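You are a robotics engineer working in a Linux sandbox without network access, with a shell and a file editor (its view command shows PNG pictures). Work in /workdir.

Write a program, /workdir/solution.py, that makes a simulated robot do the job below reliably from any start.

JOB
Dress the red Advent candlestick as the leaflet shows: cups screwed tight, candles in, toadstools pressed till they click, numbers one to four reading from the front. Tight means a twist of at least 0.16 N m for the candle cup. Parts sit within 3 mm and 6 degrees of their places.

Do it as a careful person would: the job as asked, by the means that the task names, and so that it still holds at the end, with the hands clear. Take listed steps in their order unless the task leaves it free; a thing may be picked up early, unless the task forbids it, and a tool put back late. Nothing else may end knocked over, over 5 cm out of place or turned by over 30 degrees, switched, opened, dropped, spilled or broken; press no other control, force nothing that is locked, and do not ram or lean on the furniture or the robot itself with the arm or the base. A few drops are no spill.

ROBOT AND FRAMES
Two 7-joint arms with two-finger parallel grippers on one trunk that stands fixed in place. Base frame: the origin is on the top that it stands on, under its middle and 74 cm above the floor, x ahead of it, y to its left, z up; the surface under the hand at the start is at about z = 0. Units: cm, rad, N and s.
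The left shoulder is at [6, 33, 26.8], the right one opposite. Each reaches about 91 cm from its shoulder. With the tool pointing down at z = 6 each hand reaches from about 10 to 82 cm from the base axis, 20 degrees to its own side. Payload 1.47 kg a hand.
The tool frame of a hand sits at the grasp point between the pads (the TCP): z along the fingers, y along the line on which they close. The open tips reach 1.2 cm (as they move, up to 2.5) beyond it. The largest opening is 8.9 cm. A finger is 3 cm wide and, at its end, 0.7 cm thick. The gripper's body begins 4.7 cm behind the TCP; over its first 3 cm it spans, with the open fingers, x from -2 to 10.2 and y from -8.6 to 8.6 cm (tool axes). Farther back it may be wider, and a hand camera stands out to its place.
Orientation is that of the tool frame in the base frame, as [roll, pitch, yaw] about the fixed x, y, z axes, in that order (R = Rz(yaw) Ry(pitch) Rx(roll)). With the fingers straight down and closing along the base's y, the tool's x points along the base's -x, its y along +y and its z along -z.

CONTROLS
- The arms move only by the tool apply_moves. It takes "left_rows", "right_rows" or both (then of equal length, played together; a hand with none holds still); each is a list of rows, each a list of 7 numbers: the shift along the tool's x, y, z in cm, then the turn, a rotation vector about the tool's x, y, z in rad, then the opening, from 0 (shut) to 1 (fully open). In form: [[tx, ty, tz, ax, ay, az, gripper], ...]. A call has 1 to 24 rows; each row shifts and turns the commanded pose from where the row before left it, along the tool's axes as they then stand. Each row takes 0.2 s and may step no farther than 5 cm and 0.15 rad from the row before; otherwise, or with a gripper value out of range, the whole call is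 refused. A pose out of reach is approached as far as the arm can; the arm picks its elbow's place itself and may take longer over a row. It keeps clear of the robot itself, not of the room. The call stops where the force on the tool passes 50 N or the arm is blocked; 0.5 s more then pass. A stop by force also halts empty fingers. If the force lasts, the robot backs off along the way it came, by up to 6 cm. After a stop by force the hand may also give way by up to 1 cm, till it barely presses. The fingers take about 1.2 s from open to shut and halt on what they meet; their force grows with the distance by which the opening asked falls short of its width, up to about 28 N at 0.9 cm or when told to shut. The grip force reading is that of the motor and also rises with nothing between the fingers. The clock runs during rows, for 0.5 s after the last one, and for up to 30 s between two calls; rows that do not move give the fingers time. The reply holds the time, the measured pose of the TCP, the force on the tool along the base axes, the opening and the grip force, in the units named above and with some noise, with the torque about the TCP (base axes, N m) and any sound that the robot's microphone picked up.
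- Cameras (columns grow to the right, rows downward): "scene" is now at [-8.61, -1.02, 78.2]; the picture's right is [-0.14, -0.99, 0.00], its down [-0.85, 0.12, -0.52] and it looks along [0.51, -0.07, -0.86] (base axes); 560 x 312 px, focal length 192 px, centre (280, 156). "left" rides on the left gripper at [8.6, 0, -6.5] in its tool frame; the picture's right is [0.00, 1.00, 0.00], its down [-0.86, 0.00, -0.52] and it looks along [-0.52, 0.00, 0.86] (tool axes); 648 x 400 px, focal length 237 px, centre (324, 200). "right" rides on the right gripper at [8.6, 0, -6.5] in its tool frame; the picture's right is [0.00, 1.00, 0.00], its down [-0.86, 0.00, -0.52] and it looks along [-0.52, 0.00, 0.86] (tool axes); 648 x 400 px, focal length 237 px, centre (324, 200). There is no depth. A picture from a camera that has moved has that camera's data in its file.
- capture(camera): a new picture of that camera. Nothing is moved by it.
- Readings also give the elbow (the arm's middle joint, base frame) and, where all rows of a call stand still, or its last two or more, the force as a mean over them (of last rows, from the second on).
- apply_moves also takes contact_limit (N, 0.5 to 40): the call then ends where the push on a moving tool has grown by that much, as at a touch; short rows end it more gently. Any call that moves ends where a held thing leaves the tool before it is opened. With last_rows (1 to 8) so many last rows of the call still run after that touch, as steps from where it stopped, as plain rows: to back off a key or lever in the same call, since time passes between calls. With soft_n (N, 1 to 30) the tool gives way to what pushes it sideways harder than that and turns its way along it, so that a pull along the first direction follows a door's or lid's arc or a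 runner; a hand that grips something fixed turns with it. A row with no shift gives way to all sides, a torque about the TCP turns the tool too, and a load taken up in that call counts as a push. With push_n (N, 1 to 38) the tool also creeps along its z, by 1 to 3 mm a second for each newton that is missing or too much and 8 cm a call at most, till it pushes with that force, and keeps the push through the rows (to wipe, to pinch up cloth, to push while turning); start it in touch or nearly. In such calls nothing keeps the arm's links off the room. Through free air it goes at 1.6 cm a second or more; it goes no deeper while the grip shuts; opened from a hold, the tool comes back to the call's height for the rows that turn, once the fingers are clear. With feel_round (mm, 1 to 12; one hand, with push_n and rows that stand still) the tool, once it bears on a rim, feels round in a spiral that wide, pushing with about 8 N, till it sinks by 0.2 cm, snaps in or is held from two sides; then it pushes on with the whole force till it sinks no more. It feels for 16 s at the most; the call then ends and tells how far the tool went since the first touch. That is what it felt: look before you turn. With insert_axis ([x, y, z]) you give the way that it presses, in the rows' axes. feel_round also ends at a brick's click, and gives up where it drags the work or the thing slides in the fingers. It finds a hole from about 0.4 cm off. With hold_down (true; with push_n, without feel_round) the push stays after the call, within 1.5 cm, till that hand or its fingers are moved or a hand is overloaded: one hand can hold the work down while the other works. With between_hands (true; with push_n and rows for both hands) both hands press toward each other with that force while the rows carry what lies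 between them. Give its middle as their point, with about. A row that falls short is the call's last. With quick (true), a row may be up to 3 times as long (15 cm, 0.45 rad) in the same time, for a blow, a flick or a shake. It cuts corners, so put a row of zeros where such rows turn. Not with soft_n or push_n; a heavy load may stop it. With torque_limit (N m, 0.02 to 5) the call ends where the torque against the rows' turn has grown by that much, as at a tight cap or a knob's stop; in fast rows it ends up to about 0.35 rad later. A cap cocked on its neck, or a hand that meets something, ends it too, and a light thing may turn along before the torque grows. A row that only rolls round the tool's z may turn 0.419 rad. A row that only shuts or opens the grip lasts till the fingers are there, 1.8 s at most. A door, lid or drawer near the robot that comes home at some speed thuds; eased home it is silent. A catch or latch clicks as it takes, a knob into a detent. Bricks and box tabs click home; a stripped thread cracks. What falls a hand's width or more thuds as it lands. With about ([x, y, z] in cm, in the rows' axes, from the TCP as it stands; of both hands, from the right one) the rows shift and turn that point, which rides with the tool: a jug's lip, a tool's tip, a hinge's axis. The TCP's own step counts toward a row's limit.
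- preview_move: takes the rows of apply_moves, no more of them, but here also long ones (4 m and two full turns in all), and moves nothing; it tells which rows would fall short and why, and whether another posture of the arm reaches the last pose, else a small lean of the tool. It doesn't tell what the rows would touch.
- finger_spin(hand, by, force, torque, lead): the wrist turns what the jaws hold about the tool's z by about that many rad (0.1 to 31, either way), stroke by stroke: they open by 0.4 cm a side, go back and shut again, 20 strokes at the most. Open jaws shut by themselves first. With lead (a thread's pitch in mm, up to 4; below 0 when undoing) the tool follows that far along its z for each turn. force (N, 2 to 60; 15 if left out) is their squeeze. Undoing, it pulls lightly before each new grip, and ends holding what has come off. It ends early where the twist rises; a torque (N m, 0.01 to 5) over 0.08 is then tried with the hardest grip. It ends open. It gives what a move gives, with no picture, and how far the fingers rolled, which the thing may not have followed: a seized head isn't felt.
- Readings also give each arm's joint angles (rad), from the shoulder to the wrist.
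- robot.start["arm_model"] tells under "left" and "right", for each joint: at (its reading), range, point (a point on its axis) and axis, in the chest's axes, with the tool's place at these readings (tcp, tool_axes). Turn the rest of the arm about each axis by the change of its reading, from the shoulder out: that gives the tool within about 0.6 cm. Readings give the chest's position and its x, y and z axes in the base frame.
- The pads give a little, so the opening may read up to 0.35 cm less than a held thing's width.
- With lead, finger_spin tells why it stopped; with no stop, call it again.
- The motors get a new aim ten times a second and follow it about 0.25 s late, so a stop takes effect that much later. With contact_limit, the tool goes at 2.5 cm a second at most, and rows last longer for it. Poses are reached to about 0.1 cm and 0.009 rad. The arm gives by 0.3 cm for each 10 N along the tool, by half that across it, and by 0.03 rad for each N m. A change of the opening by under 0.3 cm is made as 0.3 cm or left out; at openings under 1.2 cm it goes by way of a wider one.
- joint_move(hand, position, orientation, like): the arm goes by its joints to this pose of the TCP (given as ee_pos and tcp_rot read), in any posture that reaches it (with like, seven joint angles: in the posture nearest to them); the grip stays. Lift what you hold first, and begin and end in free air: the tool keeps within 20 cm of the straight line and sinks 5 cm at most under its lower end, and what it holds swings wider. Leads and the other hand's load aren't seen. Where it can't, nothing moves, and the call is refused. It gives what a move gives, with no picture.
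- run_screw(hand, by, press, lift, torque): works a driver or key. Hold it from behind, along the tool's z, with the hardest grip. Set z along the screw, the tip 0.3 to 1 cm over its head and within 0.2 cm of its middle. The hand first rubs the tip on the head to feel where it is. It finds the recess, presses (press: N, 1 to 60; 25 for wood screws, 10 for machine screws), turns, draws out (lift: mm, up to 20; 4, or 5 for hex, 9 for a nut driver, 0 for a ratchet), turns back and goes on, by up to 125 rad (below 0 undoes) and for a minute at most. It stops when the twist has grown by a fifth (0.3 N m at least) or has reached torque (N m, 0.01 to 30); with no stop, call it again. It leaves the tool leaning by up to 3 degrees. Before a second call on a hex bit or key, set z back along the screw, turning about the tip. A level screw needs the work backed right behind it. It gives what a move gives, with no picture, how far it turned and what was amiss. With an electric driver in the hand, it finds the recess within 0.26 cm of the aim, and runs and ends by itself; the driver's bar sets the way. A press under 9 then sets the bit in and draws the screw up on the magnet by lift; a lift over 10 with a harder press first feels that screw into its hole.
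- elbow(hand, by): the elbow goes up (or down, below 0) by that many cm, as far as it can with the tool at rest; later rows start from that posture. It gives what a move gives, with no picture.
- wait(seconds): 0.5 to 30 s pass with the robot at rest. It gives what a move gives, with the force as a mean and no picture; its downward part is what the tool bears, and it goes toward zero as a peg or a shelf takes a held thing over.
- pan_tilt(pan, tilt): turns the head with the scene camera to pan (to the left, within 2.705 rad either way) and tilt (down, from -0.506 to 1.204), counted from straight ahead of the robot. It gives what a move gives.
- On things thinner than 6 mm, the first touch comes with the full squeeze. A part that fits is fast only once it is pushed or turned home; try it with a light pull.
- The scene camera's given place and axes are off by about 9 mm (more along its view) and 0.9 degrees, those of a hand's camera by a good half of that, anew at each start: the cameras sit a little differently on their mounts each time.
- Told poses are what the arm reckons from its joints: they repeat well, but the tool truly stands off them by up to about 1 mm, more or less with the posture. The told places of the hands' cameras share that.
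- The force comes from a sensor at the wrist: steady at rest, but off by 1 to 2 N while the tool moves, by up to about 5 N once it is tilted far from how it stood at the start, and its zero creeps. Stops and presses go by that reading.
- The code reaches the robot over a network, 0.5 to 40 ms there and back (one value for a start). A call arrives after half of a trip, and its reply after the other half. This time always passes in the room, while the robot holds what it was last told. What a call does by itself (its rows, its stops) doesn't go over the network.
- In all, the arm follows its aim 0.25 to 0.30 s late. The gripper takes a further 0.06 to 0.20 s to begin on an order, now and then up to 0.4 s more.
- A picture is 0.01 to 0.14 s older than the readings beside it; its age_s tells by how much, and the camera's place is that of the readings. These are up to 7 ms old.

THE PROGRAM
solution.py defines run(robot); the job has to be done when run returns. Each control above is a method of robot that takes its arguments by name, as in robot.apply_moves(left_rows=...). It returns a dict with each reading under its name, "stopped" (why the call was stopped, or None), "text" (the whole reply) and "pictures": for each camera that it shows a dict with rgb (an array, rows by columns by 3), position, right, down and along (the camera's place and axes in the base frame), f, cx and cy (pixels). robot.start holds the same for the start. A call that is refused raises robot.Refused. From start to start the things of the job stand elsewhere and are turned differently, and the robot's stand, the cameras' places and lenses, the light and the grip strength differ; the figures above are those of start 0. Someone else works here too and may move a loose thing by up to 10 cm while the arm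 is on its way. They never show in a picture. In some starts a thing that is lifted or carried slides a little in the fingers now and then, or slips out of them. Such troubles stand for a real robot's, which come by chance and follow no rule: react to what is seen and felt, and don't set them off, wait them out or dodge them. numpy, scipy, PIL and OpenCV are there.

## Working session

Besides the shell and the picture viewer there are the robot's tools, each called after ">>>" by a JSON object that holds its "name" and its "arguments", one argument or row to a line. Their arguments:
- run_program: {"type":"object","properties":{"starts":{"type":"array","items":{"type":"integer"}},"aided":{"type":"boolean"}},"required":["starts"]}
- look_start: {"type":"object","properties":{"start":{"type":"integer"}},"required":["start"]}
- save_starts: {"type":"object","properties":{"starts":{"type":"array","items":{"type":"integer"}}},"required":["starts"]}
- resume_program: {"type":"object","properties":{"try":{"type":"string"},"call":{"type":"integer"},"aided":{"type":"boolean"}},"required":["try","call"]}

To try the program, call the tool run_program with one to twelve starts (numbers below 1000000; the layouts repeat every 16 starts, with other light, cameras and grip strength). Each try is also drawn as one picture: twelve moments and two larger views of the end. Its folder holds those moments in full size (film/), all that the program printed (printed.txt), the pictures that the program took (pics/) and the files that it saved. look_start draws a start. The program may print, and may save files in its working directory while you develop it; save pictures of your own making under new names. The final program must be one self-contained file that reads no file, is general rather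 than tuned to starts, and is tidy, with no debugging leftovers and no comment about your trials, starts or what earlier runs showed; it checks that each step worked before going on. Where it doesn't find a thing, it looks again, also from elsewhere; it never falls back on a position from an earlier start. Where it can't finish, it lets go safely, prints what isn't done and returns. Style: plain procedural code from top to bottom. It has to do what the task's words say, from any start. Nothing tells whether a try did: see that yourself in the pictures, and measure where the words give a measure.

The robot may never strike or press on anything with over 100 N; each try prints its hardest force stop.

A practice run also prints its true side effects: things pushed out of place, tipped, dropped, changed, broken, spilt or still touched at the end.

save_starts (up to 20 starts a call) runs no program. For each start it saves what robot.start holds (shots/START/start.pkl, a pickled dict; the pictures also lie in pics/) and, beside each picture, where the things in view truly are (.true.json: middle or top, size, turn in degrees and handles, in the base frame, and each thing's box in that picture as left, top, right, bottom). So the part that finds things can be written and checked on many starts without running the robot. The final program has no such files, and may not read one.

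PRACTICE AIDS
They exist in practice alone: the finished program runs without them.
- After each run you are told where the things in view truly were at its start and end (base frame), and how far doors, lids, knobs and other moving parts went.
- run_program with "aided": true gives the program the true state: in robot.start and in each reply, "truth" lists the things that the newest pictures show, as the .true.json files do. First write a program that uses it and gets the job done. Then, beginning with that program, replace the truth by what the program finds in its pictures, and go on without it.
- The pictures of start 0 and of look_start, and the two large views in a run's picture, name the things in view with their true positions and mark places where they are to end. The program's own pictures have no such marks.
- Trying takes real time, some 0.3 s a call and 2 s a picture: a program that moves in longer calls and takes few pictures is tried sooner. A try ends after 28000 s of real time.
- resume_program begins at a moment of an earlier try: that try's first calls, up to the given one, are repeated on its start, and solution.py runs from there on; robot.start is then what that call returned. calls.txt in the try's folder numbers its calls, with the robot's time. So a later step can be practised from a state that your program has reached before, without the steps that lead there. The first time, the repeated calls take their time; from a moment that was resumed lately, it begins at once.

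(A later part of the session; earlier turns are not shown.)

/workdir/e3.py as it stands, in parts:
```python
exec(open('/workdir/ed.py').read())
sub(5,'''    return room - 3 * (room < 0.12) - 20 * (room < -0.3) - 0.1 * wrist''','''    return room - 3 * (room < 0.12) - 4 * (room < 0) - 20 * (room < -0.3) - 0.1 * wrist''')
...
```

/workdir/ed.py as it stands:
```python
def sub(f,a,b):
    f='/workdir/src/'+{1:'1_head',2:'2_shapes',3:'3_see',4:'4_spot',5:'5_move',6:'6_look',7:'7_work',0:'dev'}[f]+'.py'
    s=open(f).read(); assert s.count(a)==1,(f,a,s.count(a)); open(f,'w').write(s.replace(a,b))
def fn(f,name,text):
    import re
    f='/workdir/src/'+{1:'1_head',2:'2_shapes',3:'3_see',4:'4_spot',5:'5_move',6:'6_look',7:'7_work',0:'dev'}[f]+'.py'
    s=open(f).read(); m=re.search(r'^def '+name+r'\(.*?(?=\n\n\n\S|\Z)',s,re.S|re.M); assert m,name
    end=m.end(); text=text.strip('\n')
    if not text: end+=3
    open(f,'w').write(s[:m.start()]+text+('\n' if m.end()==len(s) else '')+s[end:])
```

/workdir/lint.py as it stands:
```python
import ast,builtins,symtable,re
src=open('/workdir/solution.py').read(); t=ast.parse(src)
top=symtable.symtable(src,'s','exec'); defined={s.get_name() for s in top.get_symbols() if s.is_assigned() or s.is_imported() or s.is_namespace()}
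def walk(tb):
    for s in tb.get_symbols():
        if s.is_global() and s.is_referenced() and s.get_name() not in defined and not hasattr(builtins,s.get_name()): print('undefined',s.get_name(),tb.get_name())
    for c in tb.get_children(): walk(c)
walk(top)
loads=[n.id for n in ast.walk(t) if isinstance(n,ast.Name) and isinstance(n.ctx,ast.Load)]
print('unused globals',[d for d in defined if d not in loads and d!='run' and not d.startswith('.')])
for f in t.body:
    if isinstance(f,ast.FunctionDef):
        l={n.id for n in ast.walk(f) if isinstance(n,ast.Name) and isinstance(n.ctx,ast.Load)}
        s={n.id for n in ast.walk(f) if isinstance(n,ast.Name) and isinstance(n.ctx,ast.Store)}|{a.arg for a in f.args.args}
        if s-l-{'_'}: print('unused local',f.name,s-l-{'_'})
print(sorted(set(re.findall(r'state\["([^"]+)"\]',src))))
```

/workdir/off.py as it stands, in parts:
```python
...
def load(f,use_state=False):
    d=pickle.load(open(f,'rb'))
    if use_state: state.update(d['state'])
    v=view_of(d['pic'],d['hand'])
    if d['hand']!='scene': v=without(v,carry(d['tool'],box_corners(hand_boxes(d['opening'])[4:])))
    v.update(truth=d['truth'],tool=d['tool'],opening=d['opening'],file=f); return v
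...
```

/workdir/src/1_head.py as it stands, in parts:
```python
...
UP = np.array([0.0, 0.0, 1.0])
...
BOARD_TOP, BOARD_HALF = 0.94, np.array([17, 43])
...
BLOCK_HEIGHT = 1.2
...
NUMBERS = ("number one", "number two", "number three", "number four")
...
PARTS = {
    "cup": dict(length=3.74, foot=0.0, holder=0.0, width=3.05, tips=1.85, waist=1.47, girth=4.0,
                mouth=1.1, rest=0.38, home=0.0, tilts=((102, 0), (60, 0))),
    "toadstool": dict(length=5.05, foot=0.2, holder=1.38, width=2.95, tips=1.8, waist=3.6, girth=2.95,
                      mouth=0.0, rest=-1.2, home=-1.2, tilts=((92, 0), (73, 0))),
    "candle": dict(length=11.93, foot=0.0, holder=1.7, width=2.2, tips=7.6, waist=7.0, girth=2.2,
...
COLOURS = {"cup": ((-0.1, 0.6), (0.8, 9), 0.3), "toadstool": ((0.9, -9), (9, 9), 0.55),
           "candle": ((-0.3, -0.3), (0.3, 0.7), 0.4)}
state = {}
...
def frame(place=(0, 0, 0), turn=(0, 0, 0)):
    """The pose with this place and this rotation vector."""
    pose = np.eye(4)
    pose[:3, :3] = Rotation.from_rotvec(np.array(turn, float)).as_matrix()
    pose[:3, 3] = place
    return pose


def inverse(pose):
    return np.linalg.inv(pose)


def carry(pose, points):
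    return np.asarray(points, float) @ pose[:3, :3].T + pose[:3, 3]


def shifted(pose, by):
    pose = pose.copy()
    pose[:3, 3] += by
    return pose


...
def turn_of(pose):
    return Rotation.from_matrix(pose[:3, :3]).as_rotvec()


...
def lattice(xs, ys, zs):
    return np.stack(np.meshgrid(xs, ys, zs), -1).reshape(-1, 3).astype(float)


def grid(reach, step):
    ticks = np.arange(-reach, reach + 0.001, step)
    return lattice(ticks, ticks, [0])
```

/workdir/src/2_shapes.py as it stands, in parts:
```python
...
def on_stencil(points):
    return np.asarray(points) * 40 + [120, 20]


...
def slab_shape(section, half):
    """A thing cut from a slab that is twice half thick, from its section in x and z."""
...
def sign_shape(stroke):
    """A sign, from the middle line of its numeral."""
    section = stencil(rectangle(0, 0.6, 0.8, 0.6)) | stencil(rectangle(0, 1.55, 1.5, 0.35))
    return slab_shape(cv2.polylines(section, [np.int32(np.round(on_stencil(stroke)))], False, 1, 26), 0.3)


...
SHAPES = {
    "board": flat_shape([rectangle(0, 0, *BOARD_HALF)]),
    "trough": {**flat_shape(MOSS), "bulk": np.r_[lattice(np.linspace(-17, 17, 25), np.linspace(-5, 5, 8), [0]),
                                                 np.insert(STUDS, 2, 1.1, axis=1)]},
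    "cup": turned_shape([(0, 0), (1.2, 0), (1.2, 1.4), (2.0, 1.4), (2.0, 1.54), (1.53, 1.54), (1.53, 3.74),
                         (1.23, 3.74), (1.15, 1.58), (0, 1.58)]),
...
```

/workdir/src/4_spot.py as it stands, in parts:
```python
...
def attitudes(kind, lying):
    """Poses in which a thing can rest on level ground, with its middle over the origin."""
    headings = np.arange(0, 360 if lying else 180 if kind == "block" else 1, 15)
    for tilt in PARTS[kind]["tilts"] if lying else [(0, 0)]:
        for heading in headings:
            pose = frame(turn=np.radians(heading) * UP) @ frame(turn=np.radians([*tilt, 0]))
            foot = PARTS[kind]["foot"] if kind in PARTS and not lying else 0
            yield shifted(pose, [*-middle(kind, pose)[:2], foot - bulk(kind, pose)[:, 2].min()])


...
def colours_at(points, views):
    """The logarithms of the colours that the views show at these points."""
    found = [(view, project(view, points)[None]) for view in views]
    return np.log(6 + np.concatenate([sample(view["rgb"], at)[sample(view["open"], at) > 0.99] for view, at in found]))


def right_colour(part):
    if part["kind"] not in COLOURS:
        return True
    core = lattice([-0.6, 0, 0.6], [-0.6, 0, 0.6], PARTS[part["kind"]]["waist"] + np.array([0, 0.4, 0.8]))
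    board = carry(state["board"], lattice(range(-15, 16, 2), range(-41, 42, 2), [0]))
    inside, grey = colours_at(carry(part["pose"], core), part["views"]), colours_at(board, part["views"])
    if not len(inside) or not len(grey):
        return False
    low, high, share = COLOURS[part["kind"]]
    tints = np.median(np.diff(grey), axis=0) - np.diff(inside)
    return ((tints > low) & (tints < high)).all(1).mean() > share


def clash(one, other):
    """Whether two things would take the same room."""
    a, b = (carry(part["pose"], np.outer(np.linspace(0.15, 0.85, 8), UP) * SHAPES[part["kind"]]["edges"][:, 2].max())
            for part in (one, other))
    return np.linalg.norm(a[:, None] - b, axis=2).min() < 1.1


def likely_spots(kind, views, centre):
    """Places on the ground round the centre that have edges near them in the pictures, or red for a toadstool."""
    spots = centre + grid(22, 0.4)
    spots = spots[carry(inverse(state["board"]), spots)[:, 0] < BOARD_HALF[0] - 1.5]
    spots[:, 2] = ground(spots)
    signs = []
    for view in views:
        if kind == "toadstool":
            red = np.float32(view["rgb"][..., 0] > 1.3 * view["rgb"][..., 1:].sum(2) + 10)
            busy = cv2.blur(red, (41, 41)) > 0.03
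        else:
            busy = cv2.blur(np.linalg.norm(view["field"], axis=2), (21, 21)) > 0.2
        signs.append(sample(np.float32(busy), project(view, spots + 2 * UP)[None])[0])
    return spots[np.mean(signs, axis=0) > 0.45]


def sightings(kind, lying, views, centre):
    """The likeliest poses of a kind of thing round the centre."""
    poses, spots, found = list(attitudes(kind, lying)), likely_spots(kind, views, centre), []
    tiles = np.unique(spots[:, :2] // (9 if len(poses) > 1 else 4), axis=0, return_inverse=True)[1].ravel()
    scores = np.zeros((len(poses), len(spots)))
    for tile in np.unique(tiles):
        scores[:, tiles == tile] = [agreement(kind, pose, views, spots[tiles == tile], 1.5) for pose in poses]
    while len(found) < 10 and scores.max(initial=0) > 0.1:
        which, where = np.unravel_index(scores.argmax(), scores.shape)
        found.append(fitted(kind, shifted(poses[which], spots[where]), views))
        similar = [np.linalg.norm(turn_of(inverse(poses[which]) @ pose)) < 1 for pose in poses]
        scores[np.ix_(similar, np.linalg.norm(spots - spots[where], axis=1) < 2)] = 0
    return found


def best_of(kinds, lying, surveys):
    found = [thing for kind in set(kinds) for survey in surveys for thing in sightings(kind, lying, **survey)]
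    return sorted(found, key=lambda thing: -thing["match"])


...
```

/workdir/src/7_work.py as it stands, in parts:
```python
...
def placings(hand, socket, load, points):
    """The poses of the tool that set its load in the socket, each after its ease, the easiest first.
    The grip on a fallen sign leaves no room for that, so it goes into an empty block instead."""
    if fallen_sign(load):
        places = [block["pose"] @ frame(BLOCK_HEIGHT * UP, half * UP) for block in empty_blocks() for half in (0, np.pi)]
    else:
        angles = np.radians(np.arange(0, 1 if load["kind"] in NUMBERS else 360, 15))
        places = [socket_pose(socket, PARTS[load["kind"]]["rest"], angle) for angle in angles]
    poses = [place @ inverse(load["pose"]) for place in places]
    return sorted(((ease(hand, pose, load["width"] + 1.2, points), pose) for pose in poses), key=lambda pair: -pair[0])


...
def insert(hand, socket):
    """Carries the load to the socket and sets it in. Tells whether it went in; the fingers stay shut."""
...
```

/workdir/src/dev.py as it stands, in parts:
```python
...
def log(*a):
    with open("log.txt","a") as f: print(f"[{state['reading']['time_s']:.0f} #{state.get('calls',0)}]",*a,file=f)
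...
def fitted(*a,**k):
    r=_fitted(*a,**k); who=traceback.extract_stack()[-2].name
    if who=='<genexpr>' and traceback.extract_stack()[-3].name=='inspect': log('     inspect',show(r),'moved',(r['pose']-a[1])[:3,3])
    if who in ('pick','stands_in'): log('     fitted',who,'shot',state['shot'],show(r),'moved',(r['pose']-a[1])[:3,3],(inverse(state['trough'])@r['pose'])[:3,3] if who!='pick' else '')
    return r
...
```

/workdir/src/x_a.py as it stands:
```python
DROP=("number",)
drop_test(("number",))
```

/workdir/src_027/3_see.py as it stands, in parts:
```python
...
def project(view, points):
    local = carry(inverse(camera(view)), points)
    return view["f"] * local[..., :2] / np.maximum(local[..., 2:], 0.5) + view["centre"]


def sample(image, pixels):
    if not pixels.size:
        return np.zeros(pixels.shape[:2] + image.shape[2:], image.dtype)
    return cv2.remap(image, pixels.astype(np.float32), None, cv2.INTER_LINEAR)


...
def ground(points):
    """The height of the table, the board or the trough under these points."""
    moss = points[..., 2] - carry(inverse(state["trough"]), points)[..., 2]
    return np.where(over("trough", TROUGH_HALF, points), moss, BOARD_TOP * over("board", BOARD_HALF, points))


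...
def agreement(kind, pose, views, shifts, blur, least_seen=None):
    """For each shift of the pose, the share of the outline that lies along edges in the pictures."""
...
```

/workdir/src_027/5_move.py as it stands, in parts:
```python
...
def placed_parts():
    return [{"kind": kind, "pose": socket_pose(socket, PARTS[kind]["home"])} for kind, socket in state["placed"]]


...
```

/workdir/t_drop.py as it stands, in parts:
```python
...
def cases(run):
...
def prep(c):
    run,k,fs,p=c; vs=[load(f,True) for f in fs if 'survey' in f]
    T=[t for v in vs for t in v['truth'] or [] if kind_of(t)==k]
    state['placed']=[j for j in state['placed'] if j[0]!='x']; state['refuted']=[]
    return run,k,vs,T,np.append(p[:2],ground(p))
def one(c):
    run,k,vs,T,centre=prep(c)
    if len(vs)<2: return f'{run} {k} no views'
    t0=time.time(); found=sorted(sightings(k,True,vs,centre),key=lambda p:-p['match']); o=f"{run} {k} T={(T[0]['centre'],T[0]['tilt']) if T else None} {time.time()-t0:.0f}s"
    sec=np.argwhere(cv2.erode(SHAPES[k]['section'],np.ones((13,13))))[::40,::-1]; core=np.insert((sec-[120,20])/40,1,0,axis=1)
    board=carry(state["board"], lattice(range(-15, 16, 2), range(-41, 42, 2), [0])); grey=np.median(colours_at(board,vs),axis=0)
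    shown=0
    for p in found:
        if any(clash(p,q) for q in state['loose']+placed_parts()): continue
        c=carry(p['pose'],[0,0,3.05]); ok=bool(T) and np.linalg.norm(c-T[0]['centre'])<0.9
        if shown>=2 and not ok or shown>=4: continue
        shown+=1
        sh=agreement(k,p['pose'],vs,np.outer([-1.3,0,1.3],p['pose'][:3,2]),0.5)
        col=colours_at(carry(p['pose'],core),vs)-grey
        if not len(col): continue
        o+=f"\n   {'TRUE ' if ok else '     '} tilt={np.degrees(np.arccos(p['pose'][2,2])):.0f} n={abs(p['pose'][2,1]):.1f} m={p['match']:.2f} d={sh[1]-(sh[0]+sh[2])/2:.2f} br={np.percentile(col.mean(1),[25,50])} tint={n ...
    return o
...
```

View /workdir/v/a.png

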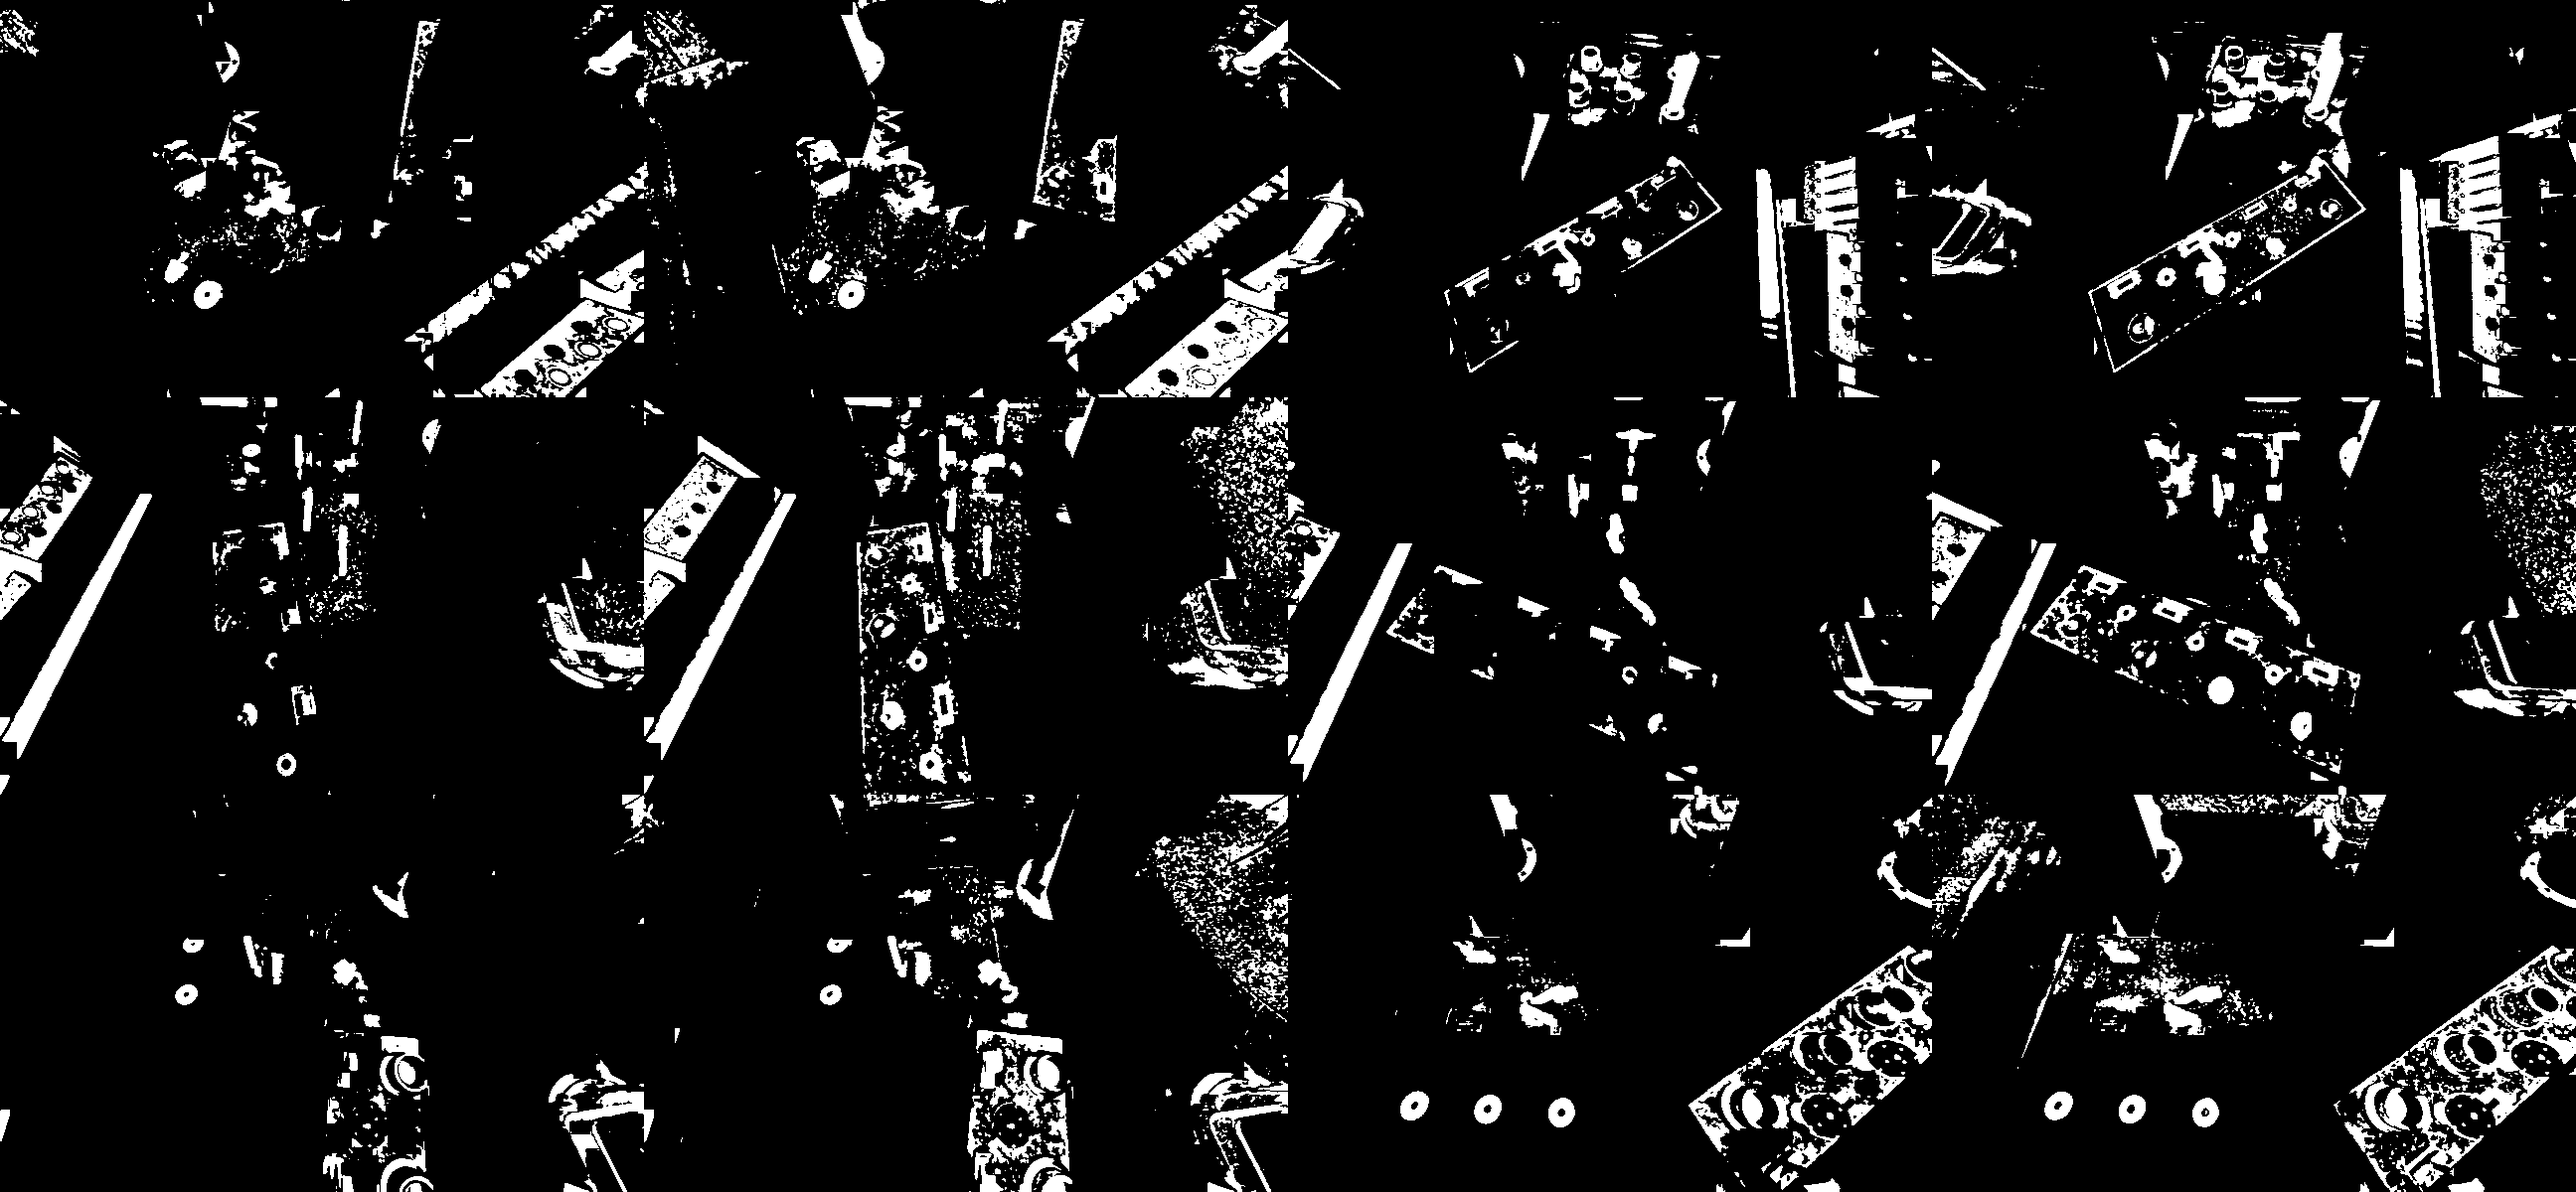

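```bash
cd /workdir && python - <<'E'
exec(open('/workdir/ed.py').read())
sub(2,'''    return slab_shape(cv2.polylines(section, [np.int32(np.round(on_stencil(stroke)))], False, 1, 26), 0.3)
''','''    shape = slab_shape(cv2.polylines(section, [np.int32(np.round(on_stencil(stroke)))], False, 1, 26), 0.3)
    return {**shape, "core": np.insert([*stroke, (-0.5, 0.4), (0.5, 0.4), (-1.2, 1.55), (1.2, 1.55)], 1, 0, axis=1)}
''')
fn(4,'right_colour','''
def board_tints(views):
    """The logarithms of red over green and of green over blue that the views show on the board."""
    greys = colours_at(carry(state["board"], lattice(range(-15, 16, 2), range(-41, 42, 2), [0])), views)
    return -np.median(np.diff(greys), axis=0) if len(greys) else np.zeros(2)


def right_colour(part):
    if part["kind"] not in COLOURS:
        return True
    core = lattice([-0.6, 0, 0.6], [-0.6, 0, 0.6], PARTS[part["kind"]]["waist"] + np.array([0, 0.4, 0.8]))
    tints = -np.diff(colours_at(carry(part["pose"], core), part["views"])) - board_tints(part["views"])
    low, high, share = COLOURS[part["kind"]]
    return ((tints > low) & (tints < high)).all(1).sum() > share * len(tints)


def pale_patches(view):
    """Where the picture shows something narrow that is lighter than what lies round it, and neither red nor green."""
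    red, green, _ = cv2.split(np.log(cv2.GaussianBlur(view["rgb"], (0, 0), 0.8) + 6))
    lighter = cv2.morphologyEx(green, cv2.MORPH_TOPHAT, np.ones((21, 21))) > 0.3
    pale = lighter & (abs(red - green - board_tints([view])[0] - 0.13) < 0.26)
    return cv2.medianBlur(np.float32(pale), 3) * view["open"]


def paleness(kind, pose, views, shifts):
    """For each shift of the pose, the share of a sign that lies on pale patches. Other things need none."""
    if kind not in NUMBERS:
        return np.ones(len(shifts))
    points = carry(pose, SHAPES[kind]["core"]) + shifts[:, None]
    pale, seen = (sum(sample(view[name], project(view, points)).mean(1) for view in views) for name in ("pale", "open"))
    return pale / np.maximum(seen, 0.55 * len(views))
''')
fn(4,'likely_spots','''
def likely_spots(kind, views, centre):
    """Places on the ground round the centre that have edges near them in the pictures, or else the kind's colour."""
    spots = centre + grid(22, 0.4)
    spots = spots[carry(inverse(state["board"]), spots)[:, 0] < BOARD_HALF[0] - 1.5]
    spots[:, 2] = ground(spots)
    hints = []
    for view in views:
        if kind == "toadstool":
            red = np.float32(view["rgb"][..., 0] > 1.3 * view["rgb"][..., 1:].sum(2) + 10)
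            busy = cv2.blur(red, (41, 41)) > 0.03
        elif kind in NUMBERS:
            busy = cv2.blur(view["pale"], (17, 17)) > 0.15
        else:
            busy = cv2.blur(np.linalg.norm(view["field"], axis=2), (21, 21)) > 0.2
        hints.append(sample(np.float32(busy), project(view, spots + 2 * UP)[None])[0])
    return spots[np.mean(hints, axis=0) > 0.45]
''')
fn(4,'sightings','''
def sightings(kind, lying, views, centre):
    """The likeliest poses of a kind of thing round the centre."""
    views = [{**view, "pale": pale_patches(view)} for view in views] if kind in NUMBERS else views
    poses, spots, found = list(attitudes(kind, lying)), likely_spots(kind, views, centre), []
    tiles = np.unique(spots[:, :2] // (9 if len(poses) > 1 else 4), axis=0, return_inverse=True)[1].ravel()
    scores = np.array([paleness(kind, pose, views, spots) ** 2 for pose in poses])
    scores[scores < 0.4] = 0
    for row, pose in zip(scores, poses):
        for tile in np.unique(tiles[row > 0]):
            chosen = (tiles == tile) & (row > 0)
            row[chosen] *= agreement(kind, pose, views, spots[chosen], 1.5)
    while len(found) < (30 if kind in NUMBERS else 10) and scores.max(initial=0) > 0.1:
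        which, where = np.unravel_index(scores.argmax(), scores.shape)
        found.append(fitted(kind, shifted(poses[which], spots[where]), views))
        similar = [np.linalg.norm(turn_of(inverse(poses[which]) @ pose)) < 1 for pose in poses]
        scores[np.ix_(similar, np.linalg.norm(spots - spots[where], axis=1) < 2)] = 0
    return [thing for thing in found if paleness(kind, thing["pose"], views, np.zeros((1, 3))) > 0.75]
''')
E
cat > t_d6.py <<'E'
exec(open('/workdir/t_drop.py').read().split("def one(c)")[0])
TRUE=pickle.load(open('/workdir/v/true_signs.pkl','rb'))
def one(c):
    run,k,vs,T,centre=prep(c)
    if len(vs)<2: return f'{run} {k} no views'
    t0=time.time(); found=sightings(k,True,vs,centre); o=f"{run[4:]} {k[7:]} T{T[0]['tilt'] if T else None} {time.time()-t0:.0f}s n={len(found)}:"
    for i,p in enumerate(found): p['rank']=i
    found.sort(key=lambda p:-p['match']); shown=0
    for p in found:
        if any(clash(p,q) for q in state['loose']+placed_parts()): continue
        c=carry(p['pose'],[0,0,3.05]); near=bool(T) and np.linalg.norm(c-T[0]['centre'])<0.9
        ok=near and (run,k) in TRUE and np.linalg.norm(turn_of(inverse(TRUE[run,k])@p['pose']))<0.3
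        if shown>=4: break
        shown+=1
        o+=f"  {'TRUE' if ok else 'near' if near else 'x'}#{p['rank']} {p['match']:.2f}/{paleness(k,p['pose'],p['views'],np.zeros((1,3)))[0]:.2f}"
    return o
if __name__=='__main__':
    C=[c for r in sys.argv[1:] for c in cases(r)]
    with Pool(2) as P: print('\n'.join(P.map(one,C)))
E
time python t_d6.py 028_start0 028_start10 028_start6 028_start7 027_start37 027_start97
```

```text
start0 one T0 1s n=3:  TRUE#0 0.43/1.00  near#1 0.26/0.95
start0 two T0 1s n=7:  TRUE#0 0.48/0.97  near#3 0.36/0.99  x#4 0.35/0.90  x#5 0.27/0.91
start0 three T1 1s n=7:  TRUE#2 0.42/1.00  x#4 0.35/0.87  x#5 0.33/0.82  near#3 0.26/0.96
start0 four T89 1s n=4:  TRUE#0 0.51/0.85  near#1 0.36/0.89  x#2 0.34/0.82  near#3 0.26/0.85
start10 one T0 1s n=3:  TRUE#0 0.51/0.95  near#1 0.34/0.92  x#2 0.20/0.80
start10 two T102 2s n=2:  TRUE#0 0.45/1.00
start10 three T95 1s n=4:  TRUE#2 0.31/1.00  near#3 0.20/0.87
start10 four T82 1s n=1:  TRUE#0 0.56/1.00
start6 one T99 2s n=14:  TRUE#0 0.63/1.00  near#1 0.52/1.00  near#2 0.41/0.96  near#4 0.35/0.94
start6 two T95 1s n=11:  TRUE#3 0.50/0.95  x#1 0.44/1.00  x#0 0.41/1.00  x#2 0.38/0.94
start6 three T0 1s n=7:  TRUE#2 0.40/0.98  x#4 0.36/0.95  x#5 0.30/0.92  near#1 0.27/0.98
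start6 four T0 1s n=3:  TRUE#0 0.40/1.00  x#1 0.18/0.80  near#2 0.15/1.00
start7 one T0 1s n=6:  TRUE#0 0.58/0.95  near#2 0.35/0.96  x#4 0.20/0.88
start7 two T95 1s n=9:  TRUE#3 0.48/0.96  near#7 0.38/0.94  x#2 0.30/0.94  near#8 0.29/0.93
start7 three T90 1s n=4:  TRUE#2 0.47/1.00  x#3 0.32/0.81
start7 four T90 1s n=2:  TRUE#0 0.55/0.97  near#1 0.26/0.87
start37 three T90 2s n=2:  TRUE#0 0.44/0.85  x#1 0.18/0.86
start97 two T95 1s n=8:  TRUE#0 0.51/0.98  near#1 0.41/0.95  near#2 0.33/0.86  near#4 0.29/0.99
real	0m13.318s
user	0m24.709s
sys	0m0.659s
```

```bash
cd /workdir && python - <<'E'
exec(open('/workdir/ed.py').read())
sub(4,'''    headings = np.arange(0, 360 if lying else 180 if kind == "block" else 1, 15)
''','''    headings = np.arange(0, 360 if lying else 180 if kind == "block" else 1, 10 if kind in NUMBERS else 15)
''')
sub(4,'''while len(found) < (30 if kind in NUMBERS else 10) and''','''while len(found) < (25 if kind in NUMBERS else 10) and''')
sub(7,'''        places = [block["pose"] @ frame(BLOCK_HEIGHT * UP, half * UP) for block in empty_blocks() for half in (0, np.pi)]
''','''        places = [block["pose"] @ frame(BLOCK_HEIGHT * UP, half * UP)
                  for block in empty_blocks() for half in (0, np.pi)]
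''')
E
sed -i 's|    return o$|    if T and T[0]["tilt"]<5: o+=" yaw %.0f vs %.0f"%(T[0]["yaw"],np.degrees(bearing([p for p in found if not any(clash(p,q) for q in state["loose"]+placed_parts())][0]["pose"][:3,0])))\n    return o|' t_d6.py
time python t_d6.py 028_start0 028_start10 028_start6 028_start7 027_start37 027_start97 | cut -c1-150; ./mk.sh src/dev.py src/x_drop.py src/x_a.py; python lint.py; awk 'length>120' src/[1-7]_*.py
```

```text
start0 one T0 2s n=2:  TRUE#0 0.43/1.00  near#1 0.26/0.96 yaw -132 vs -132
start0 two T0 2s n=5:  TRUE#1 0.48/0.97  near#2 0.36/0.97  x#3 0.34/0.91  x#4 0.27/0.91 yaw -153 vs -152
start0 three T1 2s n=7:  TRUE#2 0.42/1.00  x#4 0.35/0.87  x#5 0.33/0.82  near#3 0.26/0.96 yaw 29 vs 30
start0 four T89 2s n=5:  TRUE#0 0.50/0.86  near#1 0.35/0.85  x#3 0.34/0.81  near#2 0.26/0.85
start10 one T0 1s n=3:  TRUE#0 0.51/0.95  near#1 0.34/0.92  x#2 0.20/0.80 yaw -91 vs -92
start10 two T102 2s n=1:  TRUE#0 0.44/1.00
start10 three T95 2s n=6:  TRUE#0 0.45/1.00  near#4 0.29/0.98  near#3 0.27/0.96  x#5 0.19/0.89
start10 four T82 2s n=1:  TRUE#0 0.56/1.00
start6 one T99 2s n=14:  TRUE#0 0.63/1.00  near#1 0.52/1.00  near#2 0.41/0.96  near#4 0.35/0.94
start6 two T95 1s n=11:  TRUE#3 0.50/0.95  x#1 0.44/1.00  x#0 0.41/1.00  x#2 0.38/0.94
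start6 three T0 2s n=7:  TRUE#1 0.40/0.98  x#4 0.36/0.95  x#5 0.30/0.98  near#2 0.27/0.98 yaw -81 vs -81
start6 four T0 2s n=3:  TRUE#0 0.40/1.00  x#2 0.18/0.80  near#1 0.17/0.78 yaw -84 vs -83
start7 one T0 2s n=6:  TRUE#0 0.58/0.95  near#2 0.35/0.96  x#4 0.20/0.88 yaw -60 vs -60
start7 two T95 2s n=11:  TRUE#2 0.47/0.96  near#4 0.38/0.94  near#8 0.28/0.94  near#9 0.26/0.94
start7 three T90 2s n=4:  TRUE#3 0.47/1.00  x#2 0.38/0.78
start7 four T90 2s n=2:  TRUE#0 0.55/0.97  near#1 0.18/0.91
start37 three T90 3s n=1:  TRUE#0 0.44/0.85
start97 two T95 2s n=7:  TRUE#0 0.51/0.98  near#1 0.40/0.95  near#2 0.34/0.87  near#3 0.31/0.97
1515 solution.py
unused globals ['time', 'sys']
unused local drop_test {'_pp', 'inspect', 'r', 'screw_tight', 'steady_trough', 'ALL'}
['aim', 'board', 'clicked', 'failed_grasps', 'holders', 'load', 'loose', 'mount', 'opening', 'out_of_reach', 'parked', 'placed', 'reading', 'refuted', 'robot', 'trough']
real	0m18.417s
user	0m34.323s
sys	0m0.442s
```

>>> {"name": "run_program", "arguments": {
  "starts": [0,6,7,10,3,13],
  "aided": true
}}

```text
start 0: the program ran to its end; ended at 797 s after 607 calls; force stops 0; side effects: none; picture: runs/029_start0/film.png
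truly, at the start (base frame, cm): candle trough middle [33.5, -8.0, 3.1], turned 135.0 degrees; advent candle middle [40.0, 18.5, 6.9], turned -90.0 degrees; advent candle middle [40.0, 27.0, 6.9], turned -90.0 degrees; advent candle middle [47.5, 18.5, 6.9], turned -90.0 degrees; advent candle middle [47.5, 27.0, 6.9], turned -90.0 degrees; number one sign middle [32.0, -41.0, 4.2], turned -90.0 degrees; number two sign middle [24.5, -32.5, 4.2], turned -90.0 degrees; number three sign middle [24.5, -41.0, 4.2], turned -90.0 degrees; number four sign middle [32.0, -32.5, 4.2], turned -90.0 degrees; candle cup middle [22.6, 19.2, 2.8], turned -105.0 degrees; candle cup middle [24.5, 27.0, 2.8], turned -90.0 degrees; candle cup middle [31.7, 20.3, 2.8], turned -16.0 degrees; candle cup middle [32.0, 27.0, 2.8], turned -90.0 degrees; wooden toadstool middle [40.5, -29.5, 3.6], turned -90.0 degrees; wooden toadstool middle [40.5, -36.5, 3.6], turned -90.0 degrees; wooden toadstool middle [37.0, -45.9, 2.4], turned -142.0 degrees
truly, at the end (base frame, cm): candle trough middle [33.5, -8.0, 3.1], turned 135.0 degrees; advent candle middle [40.0, 18.5, 6.9], turned -90.0 degrees; advent candle middle [40.0, 27.0, 6.9], turned -90.0 degrees; advent candle middle [47.5, 18.5, 6.9], turned -90.0 degrees; advent candle middle [47.5, 27.0, 6.9], turned -90.0 degrees; number one sign middle [38.0, -28.5, 4.0], turned -157.0 degrees; number three sign middle [32.7, -2.9, 6.0], turned 135.0 degrees; number four sign middle [26.7, 3.0, 6.0], turned 135.0 degrees; candle cup middle [22.6, 19.2, 2.8], turned -105.0 degrees; candle cup middle [24.5, 27.0, 2.8], turned -90.0 degrees; candle cup middle [31.7, 20.3, 2.8], turned -16.0 degrees; candle cup middle [32.0, 27.0, 2.8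], turned -90.0 degrees; wooden toadstool middle [40.5, -29.5, 3.6], turned -90.0 degrees; wooden toadstool middle [40.5, -36.5, 3.6], turned -90.0 degrees; wooden toadstool middle [37.0, -45.9, 2.4], turned -142.0 degrees
FAILED number one the number one does not go home
Not done: cup, cup, cup, cup, toadstool, toadstool, toadstool, candle, candle, candle, candle

start 6: the program ran to its end; ended at 2566 s after 2036 calls; force stops 0; side effects: none; picture: runs/029_start6/film.png
truly, at the start (base frame, cm): candle trough middle [31.0, 5.7, 3.1], turned -73.0 degrees; advent candle middle [39.6, 29.0, 6.9], turned -91.0 degrees; advent candle middle [39.7, 37.5, 6.9], turned -91.0 degrees; advent candle middle [47.1, 28.9, 6.9], turned -91.0 degrees; advent candle middle [47.2, 37.4, 6.9], turned -91.0 degrees; number one sign middle [30.9, -30.4, 4.2], turned -91.0 degrees; number two sign middle [23.5, -21.8, 4.2], turned -91.0 degrees; number three sign middle [23.4, -30.3, 4.2], turned -91.0 degrees; number four sign middle [31.0, -21.9, 4.2], turned -91.0 degrees; candle cup middle [24.1, 29.2, 2.8], turned -91.0 degrees; candle cup middle [24.7, 36.9, 2.8], turned 124.0 degrees; candle cup middle [31.6, 29.1, 2.8], turned -91.0 degrees; candle cup middle [31.7, 37.6, 2.8], turned -91.0 degrees; wooden toadstool middle [39.6, -19.0, 3.6], turned -91.0 degrees; wooden toadstool middle [39.7, -23.6, 2.4], turned -4.0 degrees; wooden toadstool middle [39.4, -33.0, 3.6], turned -91.0 degrees
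truly, at the end (base frame, cm): candle trough middle [31.0, 5.7, 3.1], turned -73.0 degrees; advent candle middle [39.6, 29.0, 6.9], turned -91.0 degrees; advent candle middle [39.7, 37.5, 6.9], turned -91.0 degrees; advent candle middle [47.1, 28.9, 6.9], turned -91.0 degrees; advent candle middle [47.2, 37.4, 6.9], turned -91.0 degrees; number one sign middle [27.3, -4.7, 3.1], turned -73.0 degrees; number two sign middle [24.7, 7.2, 2.3], turned 106.0 degrees; number three sign middle [26.6, -5.0, 3.2], turned -81.0 degrees; number four sign middle [31.9, -7.3, 6.0], turned -73.0 degrees; candle cup middle [24.1, 29.2, 2.8], turned -91.0 degrees; candle cup middle [24.7, 36.9, 2.8], turned 124.0 degrees; candle cup middle [31.6, 29.1, 2.8], turned -91.0 degrees; candle cup middle [31.7, 37.6, 2.8], turned -91.0 degrees; wooden toadstool middle [39.6, -19.0, 3.6], turned -91.0 degrees; wooden toadstool middle [39.7, -23.7, 2.4], turned -69.0 degrees; wooden toadstool middle [39.4, -33.0, 3.6], turned -91.0 degrees
FAILED number one no number one is to be found
FAILED number two no number two is to be found
FAILED number three no number three is to be found
Not done: cup, cup, cup, cup, toadstool, toadstool, toadstool, candle, candle, candle, candle

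start 7: the program ran to its end; ended at 918 s after 776 calls; force stops 0; side effects: none; picture: runs/029_start7/film.png
truly, at the start (base frame, cm): candle trough middle [31.8, 0.3, 3.1], turned -20.0 degrees; advent candle middle [39.9, 30.8, 6.9], turned -91.0 degrees; advent candle middle [40.1, 39.3, 6.9], turned -91.0 degrees; advent candle middle [47.4, 30.7, 6.9], turned -91.0 degrees; advent candle middle [47.6, 39.2, 6.9], turned -91.0 degrees; number one sign middle [30.9, -28.5, 4.2], turned -91.0 degrees; number two sign middle [23.6, -19.9, 4.2], turned -91.0 degrees; number three sign middle [23.4, -28.4, 4.2], turned -91.0 degrees; number four sign middle [31.1, -20.0, 4.2], turned -91.0 degrees; candle cup middle [24.4, 31.1, 2.8], turned -91.0 degrees; candle cup middle [24.6, 39.6, 2.8], turned -91.0 degrees; candle cup middle [33.6, 29.3, 2.8], turned 33.0 degrees; candle cup middle [31.6, 38.4, 2.8], turned -158.0 degrees; wooden toadstool middle [39.6, -17.2, 3.6], turned -91.0 degrees; wooden toadstool middle [39.5, -24.2, 3.6], turned -91.0 degrees; wooden toadstool middle [39.4, -31.2, 3.6], turned -91.0 degrees
truly, at the end (base frame, cm): candle trough middle [31.8, 0.3, 3.1], turned -20.0 degrees; advent candle middle [39.9, 30.8, 6.9], turned -91.0 degrees; advent candle middle [40.1, 39.3, 6.9], turned -91.0 degrees; advent candle middle [47.4, 30.7, 6.9], turned -91.0 degrees; advent candle middle [47.6, 39.2, 6.9], turned -91.0 degrees; number one sign middle [19.0, 1.7, 6.0], turned -20.0 degrees; number two sign middle [26.5, -4.5, 3.1], turned -40.0 degrees; number three sign middle [33.8, -7.5, 3.0], turned -48.0 degrees; candle cup middle [24.4, 31.1, 2.8], turned -91.0 degrees; candle cup middle [24.6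, 39.6, 2.8], turned -91.0 degrees; candle cup middle [33.6, 29.3, 2.8], turned 33.0 degrees; candle cup middle [31.6, 38.4, 2.8], turned -158.0 degrees; wooden toadstool middle [39.6, -17.2, 3.6], turned -91.0 degrees; wooden toadstool middle [39.5, -24.2, 3.6], turned -91.0 degrees; wooden toadstool middle [39.4, -31.2, 3.6], turned -91.0 degrees
FAILED number two no number two is to be found
FAILED number three no number three is to be found
Not done: cup, cup, cup, cup, toadstool, toadstool, toadstool, candle, candle, candle, candle

start 10: the program ran to its end; ended at 1458 s after 1124 calls; force stops 0; side effects: none; picture: runs/029_start10/film.png
truly, at the start (base frame, cm): candle trough middle [32.5, 4.9, 3.1], turned -137.0 degrees; advent candle middle [39.7, 28.8, 6.9], turned -91.0 degrees; advent candle middle [39.8, 37.3, 6.9], turned -91.0 degrees; advent candle middle [47.2, 28.7, 6.9], turned -91.0 degrees; advent candle middle [47.3, 37.2, 6.9], turned -91.0 degrees; number one sign middle [31.1, -30.6, 4.2], turned -91.0 degrees; number two sign middle [23.7, -22.0, 4.2], turned -91.0 degrees; number three sign middle [23.6, -30.5, 4.2], turned -91.0 degrees; number four sign middle [31.2, -22.1, 4.2], turned -91.0 degrees; candle cup middle [24.2, 29.0, 2.8], turned -91.0 degrees; candle cup middle [24.3, 37.5, 2.8], turned -91.0 degrees; candle cup middle [31.7, 28.9, 2.8], turned -91.0 degrees; candle cup middle [31.8, 37.4, 2.8], turned -91.0 degrees; wooden toadstool middle [39.7, -19.2, 3.6], turned -91.0 degrees; wooden toadstool middle [39.7, -26.2, 3.6], turned -91.0 degrees; wooden toadstool middle [39.6, -33.2, 3.6], turned -91.0 degrees
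truly, at the end (base frame, cm): candle trough middle [32.5, 4.9, 3.1], turned -137.0 degrees; advent candle middle [39.7, 28.8, 6.9], turned -91.0 degrees; advent candle middle [39.8, 37.3, 6.9], turned -91.0 degrees; advent candle middle [47.2, 28.7, 6.9], turned -91.0 degrees; advent candle middle [47.3, 37.2, 6.9], turned -91.0 degrees; number two sign middle [26.2, 13.6, 1.2], turned -125.0 degrees; number three sign middle [27.4, 4.2, 6.0], turned -137.0 degrees; number four sign middle [21.3, -1.6, 6.0], turned -137.0 degrees; candle cup middle [24.2, 29.0, 2.8], turned -91.0 degrees; candle cup middle [24.3, 37.5, 2.8], turned -91.0 degrees; candle cup middle [31.7, 28.9, 2.8], turned -91.0 degrees; candle cup middle [31.8, 37.4, 2.8], turned -91.0 degrees; wooden toadstool middle [39.8, -19.2, 3.6], turned -91.0 degrees; wooden toadstool middle [39.7, -26.2, 3.6], turned -91.0 degrees; wooden toadstool middle [39.6, -33.2, 3.6], turned -91.0 degrees
FAILED number one no number one is to be found
FAILED number two the number two does not go home
Not done: cup, cup, cup, cup, toadstool, toadstool, toadstool, candle, candle, candle, candle

start 3: the program ran to its end; ended at 2829 s after 2453 calls; force stops 0; side effects: none; picture: runs/029_start3/film.png
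truly, at the start (base frame, cm): candle trough middle [20.7, -7.2, 3.1], turned -75.0 degrees; advent candle middle [39.9, 20.7, 6.9], turned -92.0 degrees; advent candle middle [40.1, 29.2, 6.9], turned -92.0 degrees; advent candle middle [47.4, 20.5, 6.9], turned -92.0 degrees; advent candle middle [47.6, 29.0, 6.9], turned -92.0 degrees; number one sign middle [30.0, -38.5, 4.2], turned -92.0 degrees; number two sign middle [22.8, -29.8, 4.2], turned -92.0 degrees; number three sign middle [22.5, -38.2, 4.2], turned -92.0 degrees; number four sign middle [30.3, -30.0, 4.2], turned -92.0 degrees; candle cup middle [24.4, 21.2, 2.8], turned -92.0 degrees; candle cup middle [25.9, 31.2, 2.8], turned 0.0 degrees; candle cup middle [31.3, 19.2, 2.8], turned 148.0 degrees; candle cup middle [32.1, 29.5, 2.8], turned -92.0 degrees; wooden toadstool middle [38.8, -27.3, 3.6], turned -92.0 degrees; wooden toadstool middle [38.6, -34.3, 3.6], turned -92.0 degrees; wooden toadstool middle [38.4, -41.3, 3.6], turned -92.0 degrees
truly, at the end (base frame, cm): candle trough middle [20.6, -7.2, 3.1], turned -75.0 degrees; advent candle middle [39.9, 20.7, 6.9], turned -92.0 degrees; advent candle middle [40.1, 29.2, 6.9], turned -92.0 degrees; advent candle middle [47.4, 20.5, 6.9], turned -92.0 degrees; advent candle middle [47.6, 29.0, 6.9], turned -92.0 degrees; number one sign middle [14.6, 4.3, 6.0], turned -76.0 degrees; number two sign middle [16.7, -3.9, 6.0], turned -76.0 degrees; number three sign middle [18.8, -12.0, 6.0], turned -75.0 degrees; number four sign middle [16.3, -24.9, 0.3], turned -171.0 degrees; candle cup middle [24.4, 21.2, 2.8], turned -92.0 degrees; candle cup middle [25.9, 31.2, 2.8], turned 0.0 degrees; candle cup middle [31.3, 19.2, 2.8],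 turned 148.0 degrees; candle cup middle [32.1, 29.5, 2.8], turned -92.0 degrees; wooden toadstool middle [38.8, -27.3, 3.6], turned -92.0 degrees; wooden toadstool middle [38.6, -34.3, 3.6], turned -92.0 degrees; wooden toadstool middle [38.4, -41.3, 3.6], turned -92.0 degrees
FAILED number four no number four is to be found
Not done: cup, cup, cup, cup, toadstool, toadstool, toadstool, candle, candle, candle, candle

start 13: the program ran to its end; ended at 3177 s after 2599 calls; force stops 0; side effects: none; picture: runs/029_start13/film.png
truly, at the start (base frame, cm): candle trough middle [26.3, 12.4, 3.1], turned 60.0 degrees; advent candle middle [38.5, 35.1, 6.9], turned -88.0 degrees; advent candle middle [38.3, 43.6, 6.9], turned -88.0 degrees; advent candle middle [46.0, 35.4, 6.9], turned -88.0 degrees; advent candle middle [45.8, 43.9, 6.9], turned -88.0 degrees; number one sign middle [32.4, -24.6, 4.2], turned -88.0 degrees; number two sign middle [24.7, -16.3, 4.2], turned -88.0 degrees; number three sign middle [24.9, -24.8, 4.2], turned -88.0 degrees; number four sign middle [32.1, -16.1, 4.2], turned -88.0 degrees; candle cup middle [30.5, 34.9, 2.8], turned -88.0 degrees; candle cup middle [30.3, 43.4, 2.8], turned -88.0 degrees; wooden toadstool middle [40.5, -12.8, 3.6], turned -88.0 degrees; wooden toadstool middle [40.8, -19.8, 3.6], turned -88.0 degrees; wooden toadstool middle [42.5, -23.9, 2.4], turned 36.0 degrees; black craft board middle [36.3, 9.5, 1.6], turned -88.0 degrees; candlestick leaflet middle [66.4, 2.6, 13.3], turned -89.0 degrees
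truly, at the end (base frame, cm): candle trough middle [26.4, 12.4, 3.1], turned 60.0 degrees; advent candle middle [38.5, 35.1, 6.9], turned -88.0 degrees; advent candle middle [38.3, 43.6, 6.9], turned -88.0 degrees; advent candle middle [46.0, 35.4, 6.9], turned -88.0 degrees; advent candle middle [45.8, 43.9, 6.9], turned -88.0 degrees; number one sign middle [22.7, 0.0, 6.0], turned 60.0 degrees; number two sign middle [21.6, -5.0, 2.3], turned 149.0 degrees; number three sign middle [31.0, 14.6, 6.0], turned 60.0 degrees; number four sign middle [44.2, 9.7, 2.3], turned 117.0 degrees; candle cup middle [23.1, 34.6, 2.8], turned -88.0 degrees; candle cup middle [22.8, 43.1, 2.8], turned -88.0 degrees; candle cup middle [30.5, 34.9, 2.8], turned -88.0 degrees; candle cup middle [30.3, 43.4, 2.8], turned -88.0 degrees; wooden toadstool middle [40.5, -12.8, 3.6], turned -88.0 degrees; wooden toadstool middle [40.8, -19.8, 3.6], turned -88.0 degrees; wooden toadstool middle [42.5, -24.0, 2.4], turned 36.0 degrees
FAILED number two the number two does not go home
FAILED number four the number four does not go home
Not done: cup, cup, cup, cup, toadstool, toadstool, toadstool, candle, candle, candle, candle
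```

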